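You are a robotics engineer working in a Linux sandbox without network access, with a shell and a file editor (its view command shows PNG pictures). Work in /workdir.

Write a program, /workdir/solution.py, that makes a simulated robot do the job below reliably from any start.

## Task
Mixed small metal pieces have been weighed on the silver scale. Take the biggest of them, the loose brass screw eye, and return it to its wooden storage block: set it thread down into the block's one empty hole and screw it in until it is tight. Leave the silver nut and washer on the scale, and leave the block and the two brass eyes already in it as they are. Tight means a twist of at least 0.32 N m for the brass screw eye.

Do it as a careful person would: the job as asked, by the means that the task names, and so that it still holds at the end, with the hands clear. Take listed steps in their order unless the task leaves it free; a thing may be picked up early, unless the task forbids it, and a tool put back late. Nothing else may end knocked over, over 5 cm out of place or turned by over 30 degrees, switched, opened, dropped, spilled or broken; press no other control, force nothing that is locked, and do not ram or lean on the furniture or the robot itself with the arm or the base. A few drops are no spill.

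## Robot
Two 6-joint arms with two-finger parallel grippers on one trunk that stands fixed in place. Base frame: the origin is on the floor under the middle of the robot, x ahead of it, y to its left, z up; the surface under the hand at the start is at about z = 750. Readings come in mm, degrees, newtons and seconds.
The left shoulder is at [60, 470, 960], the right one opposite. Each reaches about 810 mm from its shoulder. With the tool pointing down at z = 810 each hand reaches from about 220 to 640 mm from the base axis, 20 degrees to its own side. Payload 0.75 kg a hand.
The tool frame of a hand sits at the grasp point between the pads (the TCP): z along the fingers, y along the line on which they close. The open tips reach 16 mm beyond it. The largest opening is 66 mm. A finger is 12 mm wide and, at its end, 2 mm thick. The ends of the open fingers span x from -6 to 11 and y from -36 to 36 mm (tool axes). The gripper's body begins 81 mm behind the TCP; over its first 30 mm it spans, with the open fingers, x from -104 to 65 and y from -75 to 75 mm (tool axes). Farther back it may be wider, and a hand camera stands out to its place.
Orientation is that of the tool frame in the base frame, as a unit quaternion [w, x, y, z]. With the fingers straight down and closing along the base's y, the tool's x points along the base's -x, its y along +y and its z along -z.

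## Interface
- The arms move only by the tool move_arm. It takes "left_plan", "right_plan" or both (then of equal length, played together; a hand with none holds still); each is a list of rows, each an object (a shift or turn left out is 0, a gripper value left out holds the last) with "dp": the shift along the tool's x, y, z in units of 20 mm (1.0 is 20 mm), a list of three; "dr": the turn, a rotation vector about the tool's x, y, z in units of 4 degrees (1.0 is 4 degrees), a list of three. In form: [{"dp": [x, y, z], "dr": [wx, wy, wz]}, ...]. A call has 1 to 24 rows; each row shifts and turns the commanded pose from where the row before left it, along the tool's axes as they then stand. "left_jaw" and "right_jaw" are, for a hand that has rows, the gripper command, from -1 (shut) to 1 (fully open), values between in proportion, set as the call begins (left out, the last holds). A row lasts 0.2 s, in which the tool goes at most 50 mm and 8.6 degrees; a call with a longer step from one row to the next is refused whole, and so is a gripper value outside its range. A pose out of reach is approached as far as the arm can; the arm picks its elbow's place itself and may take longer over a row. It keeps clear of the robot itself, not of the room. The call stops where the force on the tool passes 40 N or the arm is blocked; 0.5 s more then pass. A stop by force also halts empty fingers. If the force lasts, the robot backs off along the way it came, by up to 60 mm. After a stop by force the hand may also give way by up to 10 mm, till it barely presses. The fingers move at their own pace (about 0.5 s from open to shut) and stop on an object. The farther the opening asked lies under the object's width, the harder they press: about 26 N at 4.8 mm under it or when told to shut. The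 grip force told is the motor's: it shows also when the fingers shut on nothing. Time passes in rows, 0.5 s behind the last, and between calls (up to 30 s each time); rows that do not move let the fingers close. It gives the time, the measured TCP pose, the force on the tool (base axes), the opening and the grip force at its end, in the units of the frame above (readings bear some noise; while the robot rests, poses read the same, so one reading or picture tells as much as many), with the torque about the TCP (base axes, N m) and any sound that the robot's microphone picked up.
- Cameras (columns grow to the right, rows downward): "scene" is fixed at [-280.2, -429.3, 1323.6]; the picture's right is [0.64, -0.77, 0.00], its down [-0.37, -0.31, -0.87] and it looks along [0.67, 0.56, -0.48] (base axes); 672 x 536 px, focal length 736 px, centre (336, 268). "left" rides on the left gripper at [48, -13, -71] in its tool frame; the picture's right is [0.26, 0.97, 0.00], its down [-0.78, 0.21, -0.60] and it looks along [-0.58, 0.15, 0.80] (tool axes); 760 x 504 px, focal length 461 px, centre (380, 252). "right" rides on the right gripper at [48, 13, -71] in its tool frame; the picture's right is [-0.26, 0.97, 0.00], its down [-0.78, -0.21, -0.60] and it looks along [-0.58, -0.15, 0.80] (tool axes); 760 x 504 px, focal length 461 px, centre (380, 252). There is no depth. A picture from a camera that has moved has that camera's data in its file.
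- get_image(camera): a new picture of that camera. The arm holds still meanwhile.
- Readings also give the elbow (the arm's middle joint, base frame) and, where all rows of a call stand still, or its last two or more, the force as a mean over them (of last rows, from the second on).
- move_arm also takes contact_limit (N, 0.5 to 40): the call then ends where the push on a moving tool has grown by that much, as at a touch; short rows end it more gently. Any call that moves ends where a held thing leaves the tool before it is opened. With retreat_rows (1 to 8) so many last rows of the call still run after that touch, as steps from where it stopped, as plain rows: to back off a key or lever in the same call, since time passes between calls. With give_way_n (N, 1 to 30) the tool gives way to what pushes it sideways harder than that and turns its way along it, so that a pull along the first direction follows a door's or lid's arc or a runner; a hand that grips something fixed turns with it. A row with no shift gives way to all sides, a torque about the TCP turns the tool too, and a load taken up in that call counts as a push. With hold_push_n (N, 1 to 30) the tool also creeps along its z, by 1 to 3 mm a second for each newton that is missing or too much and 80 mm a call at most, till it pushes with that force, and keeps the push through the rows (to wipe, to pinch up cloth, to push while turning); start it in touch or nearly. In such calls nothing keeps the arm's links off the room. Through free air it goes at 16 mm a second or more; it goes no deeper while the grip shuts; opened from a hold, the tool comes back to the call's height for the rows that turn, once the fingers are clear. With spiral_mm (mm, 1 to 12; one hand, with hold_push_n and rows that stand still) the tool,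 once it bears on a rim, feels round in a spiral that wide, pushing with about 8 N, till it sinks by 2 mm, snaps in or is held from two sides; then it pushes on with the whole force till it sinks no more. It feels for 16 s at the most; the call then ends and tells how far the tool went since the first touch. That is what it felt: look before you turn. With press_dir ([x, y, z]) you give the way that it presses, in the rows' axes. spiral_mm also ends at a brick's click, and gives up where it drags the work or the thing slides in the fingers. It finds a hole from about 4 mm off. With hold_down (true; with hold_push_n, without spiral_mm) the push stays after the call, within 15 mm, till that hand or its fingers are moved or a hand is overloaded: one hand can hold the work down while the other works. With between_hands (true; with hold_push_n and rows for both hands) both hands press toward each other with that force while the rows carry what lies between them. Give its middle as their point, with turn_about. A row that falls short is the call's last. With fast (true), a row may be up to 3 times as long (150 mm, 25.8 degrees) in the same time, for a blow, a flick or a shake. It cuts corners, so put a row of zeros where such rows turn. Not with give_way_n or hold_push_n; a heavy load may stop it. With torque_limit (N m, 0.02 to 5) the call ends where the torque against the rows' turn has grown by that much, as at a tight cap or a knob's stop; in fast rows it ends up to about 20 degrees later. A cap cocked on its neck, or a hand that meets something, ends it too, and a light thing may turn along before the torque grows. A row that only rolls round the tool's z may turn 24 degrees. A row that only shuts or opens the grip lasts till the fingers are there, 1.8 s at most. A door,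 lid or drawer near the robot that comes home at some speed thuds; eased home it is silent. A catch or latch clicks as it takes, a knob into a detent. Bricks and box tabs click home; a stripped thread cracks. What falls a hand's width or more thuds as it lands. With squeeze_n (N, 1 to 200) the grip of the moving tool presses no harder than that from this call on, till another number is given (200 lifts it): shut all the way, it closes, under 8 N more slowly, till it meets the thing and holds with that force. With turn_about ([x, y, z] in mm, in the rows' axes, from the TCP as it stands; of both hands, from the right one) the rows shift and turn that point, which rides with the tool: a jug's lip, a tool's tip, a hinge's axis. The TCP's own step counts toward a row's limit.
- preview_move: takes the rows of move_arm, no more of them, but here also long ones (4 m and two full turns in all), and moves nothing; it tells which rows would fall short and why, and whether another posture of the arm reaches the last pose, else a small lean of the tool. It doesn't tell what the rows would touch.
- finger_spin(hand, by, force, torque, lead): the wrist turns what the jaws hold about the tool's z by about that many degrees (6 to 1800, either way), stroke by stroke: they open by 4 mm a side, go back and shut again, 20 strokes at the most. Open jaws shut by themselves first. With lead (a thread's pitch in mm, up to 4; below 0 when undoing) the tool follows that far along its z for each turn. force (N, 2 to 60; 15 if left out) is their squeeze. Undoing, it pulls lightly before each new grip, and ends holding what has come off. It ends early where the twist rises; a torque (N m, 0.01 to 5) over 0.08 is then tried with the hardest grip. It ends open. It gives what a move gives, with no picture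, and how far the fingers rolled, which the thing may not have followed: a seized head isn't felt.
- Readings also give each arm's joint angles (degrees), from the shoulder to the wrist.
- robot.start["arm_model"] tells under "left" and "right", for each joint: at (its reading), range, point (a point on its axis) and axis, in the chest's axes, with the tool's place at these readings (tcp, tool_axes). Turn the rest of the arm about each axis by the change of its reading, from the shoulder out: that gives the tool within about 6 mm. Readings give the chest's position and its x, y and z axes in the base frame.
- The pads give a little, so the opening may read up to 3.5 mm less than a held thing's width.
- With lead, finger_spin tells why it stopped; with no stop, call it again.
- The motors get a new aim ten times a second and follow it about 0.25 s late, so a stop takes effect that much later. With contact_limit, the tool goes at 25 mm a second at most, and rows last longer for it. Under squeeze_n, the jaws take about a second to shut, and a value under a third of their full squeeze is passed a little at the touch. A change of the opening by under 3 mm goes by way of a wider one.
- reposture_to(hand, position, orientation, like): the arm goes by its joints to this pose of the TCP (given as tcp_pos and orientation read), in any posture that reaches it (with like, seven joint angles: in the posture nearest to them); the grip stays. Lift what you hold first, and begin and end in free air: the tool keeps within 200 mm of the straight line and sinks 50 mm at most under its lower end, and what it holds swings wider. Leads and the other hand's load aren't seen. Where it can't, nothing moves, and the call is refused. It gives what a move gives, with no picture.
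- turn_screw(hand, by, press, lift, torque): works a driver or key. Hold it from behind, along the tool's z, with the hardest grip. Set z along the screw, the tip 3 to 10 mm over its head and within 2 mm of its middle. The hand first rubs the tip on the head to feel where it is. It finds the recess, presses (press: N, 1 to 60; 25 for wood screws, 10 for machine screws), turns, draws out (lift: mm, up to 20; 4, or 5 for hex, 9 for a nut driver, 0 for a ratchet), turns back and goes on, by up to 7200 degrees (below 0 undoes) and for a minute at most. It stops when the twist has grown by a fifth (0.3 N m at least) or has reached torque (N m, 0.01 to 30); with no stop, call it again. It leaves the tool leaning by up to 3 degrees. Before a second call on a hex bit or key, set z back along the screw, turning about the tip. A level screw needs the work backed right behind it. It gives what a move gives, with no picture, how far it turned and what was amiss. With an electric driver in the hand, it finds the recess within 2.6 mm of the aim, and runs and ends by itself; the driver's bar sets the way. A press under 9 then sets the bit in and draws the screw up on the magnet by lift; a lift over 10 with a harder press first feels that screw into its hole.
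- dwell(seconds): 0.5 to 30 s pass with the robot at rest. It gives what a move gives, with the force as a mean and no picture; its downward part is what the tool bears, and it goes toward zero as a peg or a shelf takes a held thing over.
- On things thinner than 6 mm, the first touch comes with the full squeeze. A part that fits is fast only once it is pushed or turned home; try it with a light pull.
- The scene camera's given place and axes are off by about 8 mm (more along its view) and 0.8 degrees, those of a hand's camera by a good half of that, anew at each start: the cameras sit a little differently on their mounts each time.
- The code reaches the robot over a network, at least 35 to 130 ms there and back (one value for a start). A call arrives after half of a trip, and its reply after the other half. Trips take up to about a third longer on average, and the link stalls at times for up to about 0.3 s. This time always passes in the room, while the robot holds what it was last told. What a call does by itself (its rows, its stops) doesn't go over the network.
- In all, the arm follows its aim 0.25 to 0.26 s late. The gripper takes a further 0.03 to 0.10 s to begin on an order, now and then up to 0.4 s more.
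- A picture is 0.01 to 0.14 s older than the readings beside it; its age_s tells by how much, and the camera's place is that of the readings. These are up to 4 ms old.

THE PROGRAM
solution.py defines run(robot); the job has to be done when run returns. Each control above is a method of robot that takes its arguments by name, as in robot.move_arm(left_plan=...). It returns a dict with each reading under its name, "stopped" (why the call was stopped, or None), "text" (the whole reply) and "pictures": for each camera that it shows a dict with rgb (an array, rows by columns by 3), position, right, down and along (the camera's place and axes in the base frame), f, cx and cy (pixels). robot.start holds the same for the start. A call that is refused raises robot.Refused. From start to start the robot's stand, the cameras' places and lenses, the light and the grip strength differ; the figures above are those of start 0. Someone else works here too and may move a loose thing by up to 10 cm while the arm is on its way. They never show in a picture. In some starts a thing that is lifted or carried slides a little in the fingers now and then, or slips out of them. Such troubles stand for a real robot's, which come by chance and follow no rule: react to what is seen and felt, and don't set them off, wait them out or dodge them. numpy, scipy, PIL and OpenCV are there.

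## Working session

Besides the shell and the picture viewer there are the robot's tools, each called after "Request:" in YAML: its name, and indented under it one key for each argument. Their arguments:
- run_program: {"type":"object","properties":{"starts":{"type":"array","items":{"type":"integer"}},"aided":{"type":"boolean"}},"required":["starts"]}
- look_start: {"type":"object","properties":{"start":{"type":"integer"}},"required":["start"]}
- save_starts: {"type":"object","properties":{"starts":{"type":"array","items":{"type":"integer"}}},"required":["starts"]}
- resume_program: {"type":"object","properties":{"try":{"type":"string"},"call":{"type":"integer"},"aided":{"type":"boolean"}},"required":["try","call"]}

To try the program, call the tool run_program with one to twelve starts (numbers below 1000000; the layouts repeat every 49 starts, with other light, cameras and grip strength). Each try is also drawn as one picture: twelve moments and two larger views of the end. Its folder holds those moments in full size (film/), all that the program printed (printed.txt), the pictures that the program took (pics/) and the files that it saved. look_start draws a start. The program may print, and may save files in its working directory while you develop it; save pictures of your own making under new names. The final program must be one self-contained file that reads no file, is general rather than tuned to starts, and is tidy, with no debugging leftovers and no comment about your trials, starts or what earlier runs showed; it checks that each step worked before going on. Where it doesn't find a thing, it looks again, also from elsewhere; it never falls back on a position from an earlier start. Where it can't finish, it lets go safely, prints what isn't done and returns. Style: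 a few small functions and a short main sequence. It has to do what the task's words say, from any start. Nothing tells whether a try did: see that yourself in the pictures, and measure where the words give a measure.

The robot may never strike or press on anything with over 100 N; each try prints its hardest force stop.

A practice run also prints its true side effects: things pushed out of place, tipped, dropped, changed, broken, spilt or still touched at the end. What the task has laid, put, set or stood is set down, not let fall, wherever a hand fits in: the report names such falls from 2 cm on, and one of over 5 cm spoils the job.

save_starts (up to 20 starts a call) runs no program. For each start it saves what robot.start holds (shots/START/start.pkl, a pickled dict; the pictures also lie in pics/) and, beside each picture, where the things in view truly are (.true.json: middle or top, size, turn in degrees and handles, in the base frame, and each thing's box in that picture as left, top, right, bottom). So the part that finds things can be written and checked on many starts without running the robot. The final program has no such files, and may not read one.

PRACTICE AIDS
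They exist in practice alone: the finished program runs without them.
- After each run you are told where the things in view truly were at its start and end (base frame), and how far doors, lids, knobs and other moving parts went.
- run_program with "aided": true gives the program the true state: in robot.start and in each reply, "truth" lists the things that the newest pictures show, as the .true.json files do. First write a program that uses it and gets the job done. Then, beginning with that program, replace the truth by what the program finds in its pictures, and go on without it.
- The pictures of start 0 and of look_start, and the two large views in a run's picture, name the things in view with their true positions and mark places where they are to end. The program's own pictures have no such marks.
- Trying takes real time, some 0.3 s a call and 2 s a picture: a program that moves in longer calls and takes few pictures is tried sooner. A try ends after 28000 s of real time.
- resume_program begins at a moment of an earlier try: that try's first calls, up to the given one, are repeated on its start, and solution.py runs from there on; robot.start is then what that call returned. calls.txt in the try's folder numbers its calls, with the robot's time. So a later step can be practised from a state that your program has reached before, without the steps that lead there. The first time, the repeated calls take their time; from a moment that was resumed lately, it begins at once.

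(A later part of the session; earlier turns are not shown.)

```bash
cd /workdir && ls && cat mk.sh && wc -l core.py see.py job.py final.py && cat final.py
```

```text
a1.py
a10.py
a2.py
a3.py
a4.py
a5.py
a6.py
a7.py
a8.py
a9.py
an12.py
anlog.py
base.py
chk.py
core.py
dbg.py
exp13.py
exp14.py
exp15.py
exp16.py
exp17.py
exp18.py
exp19.py
exp20.py
exp21.py
exp22.py
exp23.py
exp24.py
final.py
fing.pkl
fing.py
job.py
job_old.py
kin.py
last.sh
ld.py
lg.py
mk.sh
mont.py
old
pics
pk.py
pre.py
reach.py
rect.py
res.py
res2.py
runs
see.py
see_old.py
shots
sm.sh
sm2.sh
solution.py
start0
t1.py
t10.py
t11.py
t12.py
t2.py
t3.py
t4.py
t5.py
t6.py
t7.py
t8.py
t9.py
tab.py
v
vis.py
cat core.py see.py job.py > final.py && python3 chk.py final.py; cat core.py see.py job.py dbg.py $1 > solution.py && python3 chk.py
  178 core.py
  269 see.py
  414 job.py
  861 final.py
 1722 total
from itertools import product, repeat

import cv2
import numpy as np
from scipy.ndimage import gaussian_filter1d, map_coordinates
from scipy.optimize import least_squares
from scipy.spatial.transform import Rotation

X, Y, Z = np.eye(3)
DOWN = np.diag([-1.0, 1.0, -1.0])
JOINTS = [0, 1, 3, 4, 5, 6]
PLAY = np.radians([0.14, 1.1, 0.35, 0.1, 0.1, 0.1])
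STIFFNESS = np.array([43, 265, 227, 10.4, 37, 10.4]) * 1000
MOST_SAG, LEAST_WRIST_BEND = np.radians([1.5, 10])
STILL = {'dp': [0, 0, 0]}


class Trouble(Exception):
    """A step did not work."""


def unit(v):
    return np.asarray(v, float) / np.linalg.norm(v)


def turn(vector):
    return Rotation.from_rotvec(vector).as_matrix()


def rot(axis, degrees):
    return turn(unit(axis) * np.radians(degrees))


def rotvec(R):
    return Rotation.from_matrix(R).as_rotvec()


def swing(a, b):
    """The shortest turn from direction a to direction b, as a rotation vector."""
    axis = np.cross(a, b)
    return axis / max(np.linalg.norm(axis), 1e-9) * np.arctan2(np.linalg.norm(axis), np.dot(a, b))


def frame(z, x):
    z = unit(z)
    x = unit(x - z * np.dot(x, z))
    return np.column_stack([x, np.cross(z, x), z])


def rows_between(a, b):
    (p0, R0), (p1, R1) = a, b
    spin = rotvec(R0.T @ R1)
    n = int(max(np.linalg.norm(p1 - p0) / 45, np.degrees(np.linalg.norm(spin)) / 8.4)) + 1
    return [{'dp': ((R0 @ turn(spin * i / n)).T @ (p1 - p0) / n / 20).tolist(),
             'dr': (np.degrees(spin) / n / 4).tolist()} for i in range(n)]


class Arm:
    """One arm. Its aims lead the soft joints by their play and by the sag that it has seen so far.
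    A miss beyond any sag is taken for a drift of the aim itself."""

    def __init__(self, robot, side):
        self.robot, self.side = robot, side
        model, chest = robot.start['arm_model'][side], np.array(robot.start['chest position'])
        self.home = np.radians(model['at'])[JOINTS]
        self.limits = np.radians(np.add(model['range'], [1, -1]))[JOINTS]
        self.limits[4, 0] = LEAST_WRIST_BEND
        self.pivots, self.axes = np.array(model['point'])[JOINTS] + chest, np.array(model['axis'])[JOINTS]
        self.tool = model['tcp'] + chest, Rotation.from_matrix(np.transpose(model['tool_axes'])).as_matrix()
        self.sag, self.slack, self.lean = np.zeros(6), PLAY, np.eye(3)
        self.read(robot.start)
        self.aim, self.goal, self.press = (self.p, self.R), self.q, 0.0

    def forward(self, q):
        R, t, pivots, axes = np.eye(3), np.zeros(3), [], []
        for pivot, axis, step in zip(self.pivots, self.axes, turn(self.axes * (q - self.home)[:, None])):
            pivots.append(R @ pivot + t)
            axes.append(R @ axis)
            t, R = t + R @ (pivot - step @ pivot), R @ step
        p = R @ self.tool[0] + t
        return p, R @ self.tool[1], np.vstack([np.cross(axes, p - np.array(pivots)).T, 200 * np.transpose(axes)])

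    def inverse(self, p, R, q):
        """Joint angles near q for a pose, or None."""
        for _ in range(40):
            p0, R0, J = self.forward(q)
            miss = np.r_[p - p0, 200 * rotvec(R @ R0.T)]
            if np.linalg.norm(miss) < 0.01:
                return q
            step = np.linalg.solve(J.T @ J + 4 * np.eye(6), J.T @ miss)
            q = q + step * min(1, 0.3 / np.abs(step).max())
        return None

    def read(self, reply):
        self.reply, get = reply, lambda name: np.array(reply[f'{self.side}_{name}'], float)
        self.p, self.told = get('tcp_pos'), Rotation.from_quat(np.roll(get('orientation'), -1)).as_matrix()
        angles = np.radians(get('joint angles'))[JOINTS]
        self.q = self.inverse(self.p, self.told, angles)
        if self.q is None:
            self.q = angles
        self.force, self.torque, self.width = get('wrist_force'), get('wrist_torque'), float(get('gripper_width'))

    @property
    def R(self):
        return self.lean @ self.told

    def route(self, q, p, R, step=30.0):
        """Joint angles along a straight way from q to a pose, rolling the way that the wrist can; None if out of reach."""
        (p0, R0, _), R = self.forward(q), self.lean.T @ R
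        bend = swing(R0[:, 2], R[:, 2])
        roll = rotvec((turn(bend) @ R0).T @ R)[2]
        low, high = np.minimum(self.limits[:, 0], q - 0.01), np.maximum(self.limits[:, 1], q + 0.01)
        for roll in (roll, roll - 2 * np.pi * np.sign(roll)):
            n = int(max(np.linalg.norm(p - p0) / step, np.degrees(np.hypot(np.linalg.norm(bend), roll)) / 7.6)) + 1
            path = [q]
            for k in np.arange(1, n + 1) / n:
                near = self.inverse(p0 + (p - p0) * k, turn(bend * k) @ R0 @ turn(Z * roll * k), path[-1])
                if near is None or np.any(near < low) or np.any(near > high):
                    break
                path.append(near)
            else:
                return path[1:]
        return None

    def play(self, rows, **options):
        for i in range(0, len(rows), 24):
            try:
                reply = self.robot.move_arm(**{self.side + '_plan': rows[i:i + 24]}, **options)
            except self.robot.Refused as refusal:
                reply = {**self.reply, 'stopped': str(refusal)}
            self.read(reply)
            if reply['stopped']:
                self.halt(reply['stopped'])

    def halt(self, reason):
        self.aim, self.goal, self.press = self.forward(self.q + self.sag)[:2], self.q, 0.0
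        raise Trouble(reason)

    def jaws(self, opening):
        self.play([STILL] * 3, **{self.side + '_jaw': opening / 33 - 1})

    def move(self, *poses, step=30.0, touching=False, press=0.0):
        """Moves through the poses. In touch it goes on from the last goal, and may press down with that force."""
        path = [self.goal if touching else self.q]
        for p, R in poses:
            way = self.route(path[-1], p, R, step)
            if way is None:
                raise Trouble(f'the {self.side} hand cannot reach {np.round(p)}')
            path += way
        path, self.goal = np.array(path), path[-1]
        ways = np.sign(np.diff(path, axis=0)) * (np.ptp(path, axis=0) > np.radians(0.06))
        loads = np.linspace(self.press, press, len(path))[:, None] * self.forward(self.goal)[2][2] / STIFFNESS
        rows, self.press = [], press
        leads = path + self.sag + np.vstack([ways[0], ways]) * self.slack - loads
        for q in leads:
            aim = self.forward(q)[:2]
            rows += rows_between(self.aim, aim)
            self.aim = aim
        self.play(rows + [STILL])
        if np.linalg.norm(self.p - p) > 40:
            self.halt(f'the {self.side} hand fell short of {np.round(p)}')
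        if not touching:
            miss = np.clip(self.goal - self.q, -0.03, 0.03)
            sag = self.sag + 0.5 * miss
            self.sag = np.clip(sag, -MOST_SAG, MOST_SAG)
            self.aim = self.forward(leads[-1] + self.sag - sag)[:2]
            self.slack = np.clip(self.slack + 0.2 * miss * ways[-1], 0.3 * PLAY, 2 * PLAY)

    def go(self, p, R, within=1.0, step=30.0):
        for _ in range(4):
            self.move((p, R), step=step)
            if max(np.linalg.norm(self.p - p), 100 * np.linalg.norm(rotvec(self.R @ R.T))) < within:
                break

    def rest(self, press):
        """Takes the lead off the joints, so that the hand stays where it has got to."""
        self.goal = self.q
        self.move((self.p, self.R), touching=True, press=press)


# ---------------------------------------------------------------- seeing

# Three edges of an open finger near its end (tool axes).
FINGER = np.array([[[13.75, 47.01, -10.0], [8.31, 36.43, 16.0]],
                   [[7.3, 33.36, 17.18], [-2.0, 33.16, 16.86]],
                   [[-2.0, 33.35, 16.0], [-14.99, 36.94, -20.0]]])
# An eye has its origin in the middle of the ring, y through the ring and z toward the tip.
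WIRE, RING, FORK, TIP, PITCH, SEATED = 3.0, 13.0, 22.7, 69.0, 3.4, 35.0
# The block has its origin at the empty hole, x toward the two eyes and z up.
BLOCK_TOP, BLOCK_HEIGHT, HOLE, STANDING = np.array([[-40, -35], [160, -35], [160, 35], [-40, 35]]), 45.0, 2.3, (60, 120)


def eye_balls():
    """The eye as a chain of balls: x, y, z and radius."""
    arc = [(RING * np.sin(a), 0, RING * np.cos(a), WIRE) for a in np.radians(np.arange(55, 306, 5))]
    legs = [np.linspace(end, (0, 0, FORK, WIRE), 15)[1:] for end in (arc[0], arc[-1])]
    return np.vstack([arc, *legs, [(0, 0, z, min(WIRE, 0.33 * (TIP - z))) for z in np.arange(FORK + 1, TIP, 1.2)]])


EYE = eye_balls()
STANDING_EYES = np.vstack([EYE[EYE[:, 2] < 32][:, [1, 0, 2, 3]] * [1, 1, -1, 1] + [x, 0, SEATED, 0] for x in STANDING])


def sample(image, uv):
    return map_coordinates(image, [uv[..., 1] - 0.5, uv[..., 0] - 0.5], order=1, mode='nearest')


def disc(radius):
    return cv2.getStructuringElement(cv2.MORPH_ELLIPSE, (2 * int(radius) + 1,) * 2)


def close(image):
    return cv2.morphologyEx(image, cv2.MORPH_CLOSE, disc(3))


class View:
    """A picture together with the pose of its camera."""

    def __init__(self, picture, p, R):
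        self.rgb, self.f, self.centre, self.p, self.R = picture['rgb'], picture['f'], [picture['cx'], picture['cy']], p, R
        self.log = np.log(cv2.GaussianBlur(self.rgb.astype(np.float32), (0, 0), 0.8) + 8)
        self.light = self.log[..., :2].mean(2)
        self.yellow = self.light - self.log[..., 2]
        self.yellow -= np.median(self.yellow[300:][self.light[300:] <= np.percentile(self.light[300:], 30)])
        slope = np.sqrt(sum(cv2.Sobel(self.log, cv2.CV_32F, d, 1 - d) ** 2 for d in (0, 1)).mean(2)) / 8
        rough = cv2.dilate(cv2.erode(close(slope), disc(3)), disc(2))
        self.brass = np.clip(rough / 0.04 - 0.3, 0, 1) * np.clip(close(self.yellow) / 0.25 - 1, 0, 1)

    def project(self, points, p=None, R=None):
        c = (points - (self.p if p is None else p)) @ (self.R if R is None else R)
        return self.centre + self.f * c[..., :2] / np.maximum(c[..., 2:], 1.0)

    def sees(self, uv):
        return np.all((uv > 4) & (uv < np.array(self.rgb.shape[1::-1]) - 4), axis=-1)

    def flatten(self, feature, p, u, v, reach, size=1.0):
        """The feature on the plane through p along u (columns) and v (rows), in cells of that size."""
        g = np.arange(-reach + size / 2, reach, size)
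        uv = (self.project(p + g[None, :, None] * u + g[:, None, None] * v) - 0.5).astype(np.float32)
        return cv2.remap(feature, uv[..., 0], uv[..., 1], cv2.INTER_LINEAR), g


def fit_mount(picture, p0, R0):
    """The camera's pose in tool axes, from the outline of the open fingers, and how far the outline is missed."""
    view = View(picture, p0, R0)
    value = picture['rgb'].max(2).astype(np.float32)
    level = np.log(cv2.GaussianBlur(value, (0, 0), 1.5) + 10)
    shifts = np.stack(np.meshgrid(*[np.arange(-70, 71, 2)] * 2), -1).reshape(-1, 1, 2)
    s, found = np.arange(-8, 8.1, 0.25), []
    for sign in (-1, 1):
        edges = FINGER * [1, sign, 1]
        ends = view.project(edges)
        uv = np.linspace(ends[:, 0], ends[:, 1], 20)[3:-3].reshape(-1, 2)
        normal = np.tile([unit((b - a)[::-1] * [-sign, sign]) for a, b in ends], (14, 1))
        contrast = sample(level, uv + 4 * normal + shifts) - sample(level, uv - 4 * normal + shifts)
        uv = uv + shifts[np.clip(contrast, -1, 0.8).mean(1).argmax()]
        rise = gaussian_filter1d(sample(value, uv[:, None] + normal[:, None] * s[:, None]), 4, order=1)
        found.append((np.tile(edges, (14, 1, 1)), uv + normal * s[rise.argmax(1), None]))
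    edges, uv = (np.concatenate(part) for part in zip(*found))

    def misses(x):
        a, b = view.project(edges, p0 + x[:3], turn(np.radians(x[3:])) @ R0).transpose(1, 0, 2)
        across = (b - a)[:, ::-1] * [1, -1] / np.linalg.norm(b - a, axis=1)[:, None]
        return np.r_[((uv - a) * across).sum(1), x[:3] / 6, x[3:] / 0.4]

    fit = least_squares(misses, np.zeros(6), loss='soft_l1', f_scale=0.7)
    return p0 + fit.x[:3], turn(np.radians(fit.x[3:])) @ R0, np.percentile(np.abs(fit.fun[:-6]), 85)


def covered(points, balls, camera, margin):
    """Which points the balls hide, or stand behind, as seen from the camera."""
    rays, to_balls = points - camera, balls[:, :3] - camera
    along = rays @ to_balls.T / np.linalg.norm(rays, axis=1)[:, None]
    return np.any((to_balls ** 2).sum(1) - along ** 2 < np.maximum(balls[:, 3] + margin, 0) ** 2, axis=1)


def silhouette(balls, camera):
    """Points and outward normals of the outline of a chain of balls."""
    rays = balls[:, :3] - camera
    rays /= np.linalg.norm(rays, axis=1)[:, None]
    u = np.cross(rays, frame(rays.mean(0), np.array([0.3, 0.5, 0.8]))[:, 0])
    u /= np.linalg.norm(u, axis=1)[:, None]
    normals = np.vstack([u * np.cos(a) + np.cross(rays, u) * np.sin(a) for a in np.radians(np.arange(0, 360, 12))])
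    points = np.tile(balls[:, :3], (30, 1)) + normals * np.tile(balls[:, 3:], (30, 1))
    keep = np.flatnonzero(~covered(points, balls, camera, -0.05))
    keep = keep[np.unique(np.round(points[keep] / 1.5), axis=0, return_index=True)[1]]
    return points[keep], normals[keep]


def find_edges(view, feature, points, normals, span, width=1):
    """Looks along each normal for the place where the feature falls; gives it, the normal in the picture and the fall."""
    uv = view.project(points)
    normal = view.project(points + 0.1 * normals) - uv
    normal /= np.linalg.norm(normal, axis=1)[:, None]
    s = np.arange(-span - 3, span + 3.1, 0.25)
    line = uv[:, None] + normal[:, None] * s[:, None]
    profile = np.mean([sample(feature, line + k * normal[:, None, ::-1] * [1, -1]) for k in np.linspace(-width, width, 3)], 0)
    fall = -16 * gaussian_filter1d(profile, 4, order=1, mode='nearest')
    best = (fall * np.exp(-0.5 * (s / span) ** 2) * (np.abs(s) <= span)).argmax(1)
    uv = uv + normal * s[best, None]
    return uv, normal, fall[np.arange(len(best)), best] * view.sees(uv)


def fit_pose(view, edges_of, pose, sigma, spans):
    """Fits a thing's pose to its edges; sigma tells how far the pose may be off, along and about its own axes.
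    Gives the pose, and for each edge point how well it is met."""
    p0, R0 = pose
    moved = lambda x: (p0 + R0 @ x[:3], R0 @ turn(np.radians(x[3:6])))
< truncated lines 386-593 >
...ABLE * Z
        yield hand.look_at(point, distance), point


def find_eye(hand):
    """The pose of the loose eye if it lies on this hand's side. A doubtful find gets a closer look."""
    for view, point in scan(hand):
        for height in (10, BLOCK_HEIGHT):
            eye, share = search_eye(view, (point + height * Z, frame(X, Y)), 200)
            if 0.5 < share < 0.7:
                eye, share = search_eye(hand.look_at(eye[0], 230), (eye[0], frame(X, Y)), 90)
            if share > 0.62:
                return eye
    return None


def neck_grip(hand, eye):
    """The hand's pose with its fingertips on the ground on both sides of the lying eye's neck; None if out of reach."""
    for askew in (0, 12, -12):
        G = frame(-Z, -eye[1][:, 2]) @ rot(Z, askew)
        p = eye[0] + NECK * eye[1][:, 2] - 2.5 * G[:, 0] + (FINGERTIP - WIRE) * Z
        if all(hand.route(hand.q, p + way, G) for way in (-25 * hand.outward, 90 * Z + 55 * G[:, 0])):
            return p, G
    return None


def pick(hand, eye):
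    """Takes the lying eye by its neck, closing in look by look."""
    grip = neck_grip(hand, eye)
    for up, back, reach in ((90, 55, 110), (45, 45, 40), (20, 27, 15)):
        hand.go(grip[0] + up * Z + back * grip[1][:, 0], grip[1], 3)
        eye, share = search_eye(hand.look(), (eye[0], frame(eye[1][:, 2] * [1, 1, 0], eye[1][:, 0] * [1, 1, 0])), reach)
        grip = neck_grip(hand, eye)
        if share < 0.62 or grip is None:
            raise Trouble('the loose eye is not where it was seen')
    p, G = grip
    hand.jaws(20)
    hand.go(p + 7 * Z, G)
    hand.move((p - 3 * Z, G), step=4, touching=True)
    hand.rest(press=2)
    hand.jaws(0)
    hand.move((hand.p + 40 * Z, G), step=12)
    if not hand.holds():
        raise Trouble('the fingers missed the eye')


def put_down(hand, block, slant=0):
    """Lays the eye on the table beside the block, where both hands reach. An eye that hangs down needs a slant to swing flat."""
    spot, R = np.array([300, np.clip(block[0][1] + 115, -20, 45), TABLE]), DOWN @ rot(Y, -slant)
    way = [spot + height * Z + (height - 50) * np.sin(np.radians(slant)) * X for height in range(100, 10, -6)]
    hand.rise(TRAVEL)
    hand.move((np.r_[way[0][:2], TRAVEL], R))
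    hand.go(way[0], R, 2)
    for p in way[1:]:
        hand.move((p, R), step=6, touching=True)
        if hand.p[2] > p[2] + 8:
            break
    hand.let_go(Z)


def hand_over(giver, taker):
    """The giver shows the ring, sloping up toward the taker, who pinches it flat from behind."""
    along, across = unit(giver.outward - Z - 0.43 * X), unit(giver.outward + Z)
    eye = 350 * X + 60 * giver.outward + (TABLE + 115) * Z, frame(along, np.cross(across, along))
    G = frame(-across, -along)
    giver.rise(eye[0][2] + 20)
    giver.go(eye[0] + NECK * along - 2.5 * G[:, 0] + (FINGERTIP - WIRE) * across, G, 3)
    taker.move((eye[0] - 110 * along + 30 * across, frame(along, across)))
    for back, up in ((45, 15), (25, 0)):
        along, across = eye[1][:, 2], eye[1][:, 1] * np.sign(eye[1][2, 1])
        taker.go(eye[0] - back * along + up * across, frame(along, across), 2)
        eye, share = search_eye(taker.look(), eye, 25, range(-16, 17, 4), upto=28)
        if share < 0.7:
            raise Trouble('the ring is not seen in the other hand')
    p, R = eye
    G = frame(R[:, 2], -R[:, 0] * np.sign(R[0, 0])) @ rot(Y, -6)
    taker.move((p - 45 * G[:, 2], taker.R), (p - 45 * G[:, 2], G))
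    taker.go(p - 22 * G[:, 2], G, 2)
    taker.jaws(30)
    taker.go(p, G, step=10)
    taker.jaws(0)
    if not taker.holds():
        raise Trouble('the ring was missed at the hand-over')
    giver.let_go(Z + 0.4 * giver.outward)
    giver.park()


def fetch(left, right):
    """Brings the loose eye into the right hand by way of the left. From beyond the left's reach it is first laid nearer."""
    right.park()
    for hand in (left, right, left):
        eye = find_eye(hand)
        if eye and neck_grip(hand, eye):
            pick(hand, eye)
            if hand is left:
                return hand_over(left, right)
            put_down(right, right.block)
        hand.park()
    raise Trouble('the loose eye is not found within reach')


def find_block(hand):
    """Finds the block anew, ending with a close look, and levels the hand by its top."""
    hand.rise(TRAVEL)
    hint, views = hand.block, scan(hand)
    for _ in range(12):
        if hint is None:
            view, point = next(views, (None, None))
            if view is None:
                break
            guess, score = search_block(view, point + BLOCK_HEIGHT * Z, 250, hand.block)
            hint = guess if score > 0.55 else None
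            continue
        askew = np.degrees(swing(Y, hint[1][:, 0])[2])
        R = rot(Z, np.clip((askew + 90) % 180 - 90, -60, 60)) @ DOWN
        hand.go(hint[0] + 20 * hint[1][:, 0] + 15 * R[:, 0] + 155 * Z, R, 4)
        view = hand.look()
        guess, score = search_block(view, hint[0], 160, hint)
        if score > 0.45:
            block, (rim, rings, hole) = fit_block(view, guess, (15, 15, 15, 5, 5, 5), (20, 12, 8, 5, 3, 3))
            if rim > 60 and rings > 120:
                level = turn(swing(block[1][:, 2], Z))
                hand.lean, hand.block = level @ hand.lean, (hand.p + level @ (block[0] - hand.p), level @ block[1])
                hand.origin = hand.origin or hand.block
                return
        hint = guess if score > 0.55 and np.linalg.norm(guess[0] - hint[0]) > 20 else None
    raise Trouble('the block is not found')


def rolled(degrees):
    """The hand upright, that far into a stroke."""
    return DOWN @ rot(Z, degrees - 105)


def track_block(hand, view, eye, shift=0, tilt=0.3):
    """Follows the block from its last pose, seen past the eye with that pose. Tells whether the hole shows."""
    balls = np.c_[eye[0] + EYE[:, :3] @ eye[1].T, EYE[:, 3]]
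    guess = hand.block[0] + shift, frame(Z, hand.block[1][:, 0])
    block, (rim, rings, hole) = fit_block(view, guess, (6, 6, 4, tilt, tilt, 4), (24, 12, 8, 5, 3, 3), balls)
    if rim + rings / 3 + hole < 30:
        raise Trouble('the block is not where it was seen')
    hand.block = block
    return hole >= 10


def line_up(hand):
    """Holds the eye upright with its tip close beside the hole. Gives the eye's pose in tool axes."""
    hand.go(hand.block[0] + (TIP + 35) * Z + rolled(0) @ [-10, 8, 0], rolled(0), 3)
    for leeway in range(6):
        view = hand.look()
        eye, score = search_held_eye(view, hand.p, hand.R)
        if score < 0.35 or not hand.holds():
            raise Trouble('the tip is not seen beyond the fingers')
        hole_shows = track_block(hand, view, eye)
        held = (eye[0] - hand.p) @ hand.R, hand.R.T @ eye[1]
        R, tip = turn(swing(rolled(0) @ held[1][:, 2], -Z)) @ rolled(0), held[0] + TIP * held[1][:, 2]
        p = hand.block[0] - R @ (tip + 15 * unit(tip - hand.mount[0]) - 9 * Y)
        upright = -eye[1][2, 2] > np.cos(np.radians(3 + 0.6 * leeway))
        if hole_shows and upright and np.linalg.norm(p - hand.p) < 5 + 0.6 * leeway:
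            return held
        hand.go(p, R, 1.5, step=10)
    raise Trouble('the tip does not settle over the hole')


def touch_down(hand, hole, tip):
    """Moves the tip along the camera's line of sight until it stands on the hole. Gives the tip as felt, in tool axes."""
    R, aside = hand.R, np.zeros(3)
    sight = R @ unit(tip - hand.mount[0])
    hand.go(hole - R @ tip - 12 * sight, R, 0.7, step=4)
    for depth in np.arange(-9, 12, 2.0):
        p, before = hole - R @ tip + depth * sight, hand.p
        hand.move((p - aside, R), step=2, touching=True)
        reached = p + sight * (hand.p[2] - p[2]) / sight[2]
        if hand.p[2] - p[2] > 3 and before[2] - hand.p[2] < 0.5:
            break
        aside += 0.7 * (hand.p - reached)
    return R.T @ (hole - reached), R


def start_thread(hand):
    """Sets the tip on the hole and gives half a turn. Halfway, a light pull must take the block along."""
    held = line_up(hand)
    hole = hand.block[0]
    if np.linalg.norm(hole - hand.origin[0]) > 20:
        hand.origin = hand.block
    tip, R = touch_down(hand, hole, held[0] + TIP * held[1][:, 2])

    def poses(angles, lift):
        return [(hole - rot(-Z, a) @ R @ tip + (lift - PITCH * a / 360) * Z, rot(-Z, a) @ R) for a in angles]

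    try:
        hand.move(*poses(range(0, 91, 15), -2.5), touching=True)
        (p, halfway), = poses([90], 0)
        places = []
        for pull in ([0, 0, 0], [3, 5, 6]):
            before = hand.p
            hand.move((p + pull, halfway), step=3, touching=True)
            eye = hand.p + hand.R @ held[0], hand.R @ held[1]
            track_block(hand, hand.look(), eye, len(places) * (hand.p - before), 1.0)
            places.append(hand.block[0] - hand.p)
        if np.linalg.norm(places[1] - places[0]) > 3.5:
            raise Trouble('the thread did not take')
        hand.move(*poses([90], 0), step=3, touching=True)
        hand.move(*poses(range(90, 181, 15), 0), touching=True)
    except Trouble:
        hand.move(*poses(range(90, -61, -15), 8), touching=True)
        raise
    finally:
        hand.block = hole, hand.block[1]
    return inspect(hand, TIP - PITCH / 2), 0


def inspect(hand, height):
    """Lets go of the ring after a stroke and looks at its face. Gives its height, as counted or as seen if that is less."""
    hand.jaws(46)
    p = hand.block[0] + height * Z
    hand.move((p, rolled(180)), (p + rolled(90) @ [10, 0, -25], rolled(90)))
    view = hand.look()
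    track_block(hand, view, (p, rolled(180)))
    hole = hand.block[0]
    eye, share = fit_eye(view, (hole + height * Z, rolled(180)), (2, 2, 3, 0.5, 0.5, 5), upto=30)
    if share < 0.5 or eye[0][2] - hole[2] > height + 3:
        raise Trouble('the eye is not seen going into the hole')
    return min(height, eye[0][2] - hole[2] + 1.5)


def grip_ring(hand, p, roll):
    if hand.width > 50:
        hand.jaws(36)
    hand.move((np.r_[p[:2], hand.p[2] - 10], rolled(roll)))
    hand.go(p, rolled(roll), 0.8, step=10)
    hand.jaws(0)
    if not hand.holds():
        raise Trouble('the fingers missed the ring')


def tighten(hand, start):
    """A stroke with the fingertips pressing the loose block down. Gives the twist beyond their drag if the eye seats."""
    p, press = hand.block[0] + FINGERTIP * Z, 14.0
    grip_ring(hand, p + 3 * Z, start)
    hand.move((p, rolled(start)), step=1, touching=True, press=press)
    press += np.clip(32 - hand.force[2], 0, 16)
    hand.move((p - Z, rolled(start)), touching=True, press=press)
    roll, twists, twist = start, [], 0
    while (roll < 180 or twists) and len(twists) < 9 and twist < 1.45 * TIGHT:
        roll += 3 if twists else 5
        hand.move((p - Z, rolled(roll)), touching=True, press=press)
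        rise = hand.torque[2] - max(np.median(hand.drags), 0.2)
        twists = twists + [rise] if rise > (0.12 if twists else 0.24) else []
        twist = max(twist, sum(twists[-3:]) / 3) if twists else 0
        if not twists and roll > start + 24:
            hand.drags.append(hand.torque[2])
    hand.move((p + Z, rolled(roll - 8 * bool(twists))), step=1, touching=True)
    return twist


def screw_in(hand, height, roll):
    """Turns the standing eye in, half turn by half turn, until it is tight. Ends with open fingers."""
    try:
        for _ in range(26):
            p, advance = hand.block[0] + height * Z, PITCH * (180 - roll) / 360
            if height - advance > SEATED + PITCH / 4:
                grip_ring(hand, p, roll)
                way = np.r_[np.clip((hand.origin[0] - p)[:2] / 2, -2.5, 2.5), -advance]
                hand.move(*[(p + k * way, rolled(roll + k * (180 - roll))) for k in (0.5, 1)], touching=True)
            elif twist := tighten(hand, roll):
                if twist > 1.15 * TIGHT:
                    return twist
                break
            height, roll = inspect(hand, max(height - advance, SEATED)), 0
        raise Trouble('the eye is not tight yet')
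    finally:
        hand.let_go()


def survey(hand):
    """Looks at the block from above. Gives the height and roll of an eye that stands in the hole, or None."""
    find_block(hand)
    view, hole = hand.look(), hand.block[0]
    brass = lambda p, R: sample(view.brass, view.project(p + EYE[EYE[:, 2] < 30, :3] @ R.T)).mean()
    guesses = [(hole + height * Z, rolled(roll)) for height in np.arange(SEATED, TIP, 2) for roll in range(-90, 90, 6)]
    (p, R), share = fit_eye(view, max(guesses, key=lambda pose: brass(*pose)), (1, 1, 3, 0.5, 0.5, 5), upto=30)
    return (p[2] - hole[2] - 1, np.degrees(rotvec(rolled(0).T @ R)[2])) if share > 0.6 else None


def straighten(hand):
    """Surveys the block, and turns it back by the seated eye if that has taken it along. Gives what the survey gives."""
    for _ in range(3):
        ring = survey(hand)
        if ring is None or ring[0] > SEATED + 2:
            break
        turned = np.degrees(swing(hand.block[1][:, 0], hand.origin[1][:, 0])[2])
        if abs(turned) < 15:
            break
        p, roll = hand.block[0] + SEATED * Z, (ring[1] + 40) % 180 - 40
        try:
            grip_ring(hand, p, roll)
            hand.move((p + Z, rolled(roll - turned)), touching=True)
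        finally:
            hand.let_go()
    return ring


def regroup(left, right, keep=False):
    """Brings the hands clear and lays down what they hold. The right hand may keep an eye that it alone holds."""
    for hand in (left, right):
        hand.play([STILL] * 2)
    if left.holds() or not right.holds():
        right.let_go()
        right.park()
    for hand in (left, right):
        if hand is right and hand.holds() and keep:
            return
        if hand.holds():
            put_down(hand, right.block, slant=35 if hand is right else 0)
        hand.let_go()
        hand.park()


def run(robot):
    left, right = Hand(robot, 'left'), Hand(robot, 'right')
    fetched = 0
    for attempt in range(ATTEMPTS):
        try:
            regroup(left, right, keep=attempt < fetched + 3)
            ring = None if right.holds() else straighten(right)
            if ring is None:
                if not right.holds():
                    fetched = attempt
                    fetch(left, right)
                find_block(right)
                ring = start_thread(right)
            twist = screw_in(right, *ring)
            ring = straighten(right)
            if ring is None or ring[0] > SEATED + 2:
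                raise Trouble('the eye is not seen seated')
            print(f'The eye is screwed in with about {twist:.2f} N m.')
            break
        except Trouble as trouble:
            print(f'Attempt {attempt + 1} broke off: {trouble}.')
    else:
        print('Not done: the eye is not screwed tight into the block.')
    try:
        regroup(left, right)
    except Trouble as trouble:
        print(f'Not done: the hands are not clear, since {trouble}.')
```

```bash
cd /workdir && ls runs | tail -12; ls runs/044_start107; cat runs/044_start107/printed.txt | cut -c1-220 | tail -60
```

```text
043_start128
043_start129
043_start130
043_start131
043_start132
043_start133
044_start107
044_start113
044_start125
044_start126
044_start127
044_start128
calls.txt
dbg.txt
film
film.png
pics
printed.txt
solution.py
v1.pkl
v10.pkl
v100.pkl
v101.pkl
v102.pkl
v103.pkl
v104.pkl
v105.pkl
v106.pkl
v107.pkl
v108.pkl
v109.pkl
v11.pkl
v110.pkl
v111.pkl
v112.pkl
v113.pkl
v114.pkl
v115.pkl
v116.pkl
v117.pkl
v118.pkl
v119.pkl
v12.pkl
v120.pkl
v121.pkl
v122.pkl
v123.pkl
v124.pkl
v125.pkl
v126.pkl
v127.pkl
v128.pkl
v129.pkl
v13.pkl
v130.pkl
v131.pkl
v132.pkl
v133.pkl
v14.pkl
v15.pkl
v16.pkl
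v17.pkl
v18.pkl
v19.pkl
v2.pkl
v20.pkl
v21.pkl
v22.pkl
v23.pkl
v24.pkl
v25.pkl
v26.pkl
v27.pkl
v28.pkl
v29.pkl
v3.pkl
v30.pkl
v31.pkl
v32.pkl
v33.pkl
v34.pkl
v35.pkl
v36.pkl
v37.pkl
v38.pkl
v39.pkl
v4.pkl
v40.pkl
v41.pkl
v42.pkl
v43.pkl
v44.pkl
v45.pkl
v46.pkl
v47.pkl
v48.pkl
v49.pkl
v5.pkl
v50.pkl
v51.pkl
v52.pkl
v53.pkl
v54.pkl
v55.pkl
v56.pkl
v57.pkl
v58.pkl
v59.pkl
v6.pkl
v60.pkl
v61.pkl
v62.pkl
v63.pkl
v64.pkl
v65.pkl
v66.pkl
v67.pkl
v68.pkl
v69.pkl
v7.pkl
v70.pkl
v71.pkl
v72.pkl
v73.pkl
v74.pkl
v75.pkl
v76.pkl
v77.pkl
v78.pkl
v79.pkl
v8.pkl
v80.pkl
v81.pkl
v82.pkl
v83.pkl
v84.pkl
v85.pkl
v86.pkl
v87.pkl
v88.pkl
v89.pkl
v9.pkl
v90.pkl
v91.pkl
v92.pkl
v93.pkl
v94.pkl
v95.pkl
v96.pkl
v97.pkl
v98.pkl
v99.pkl
```

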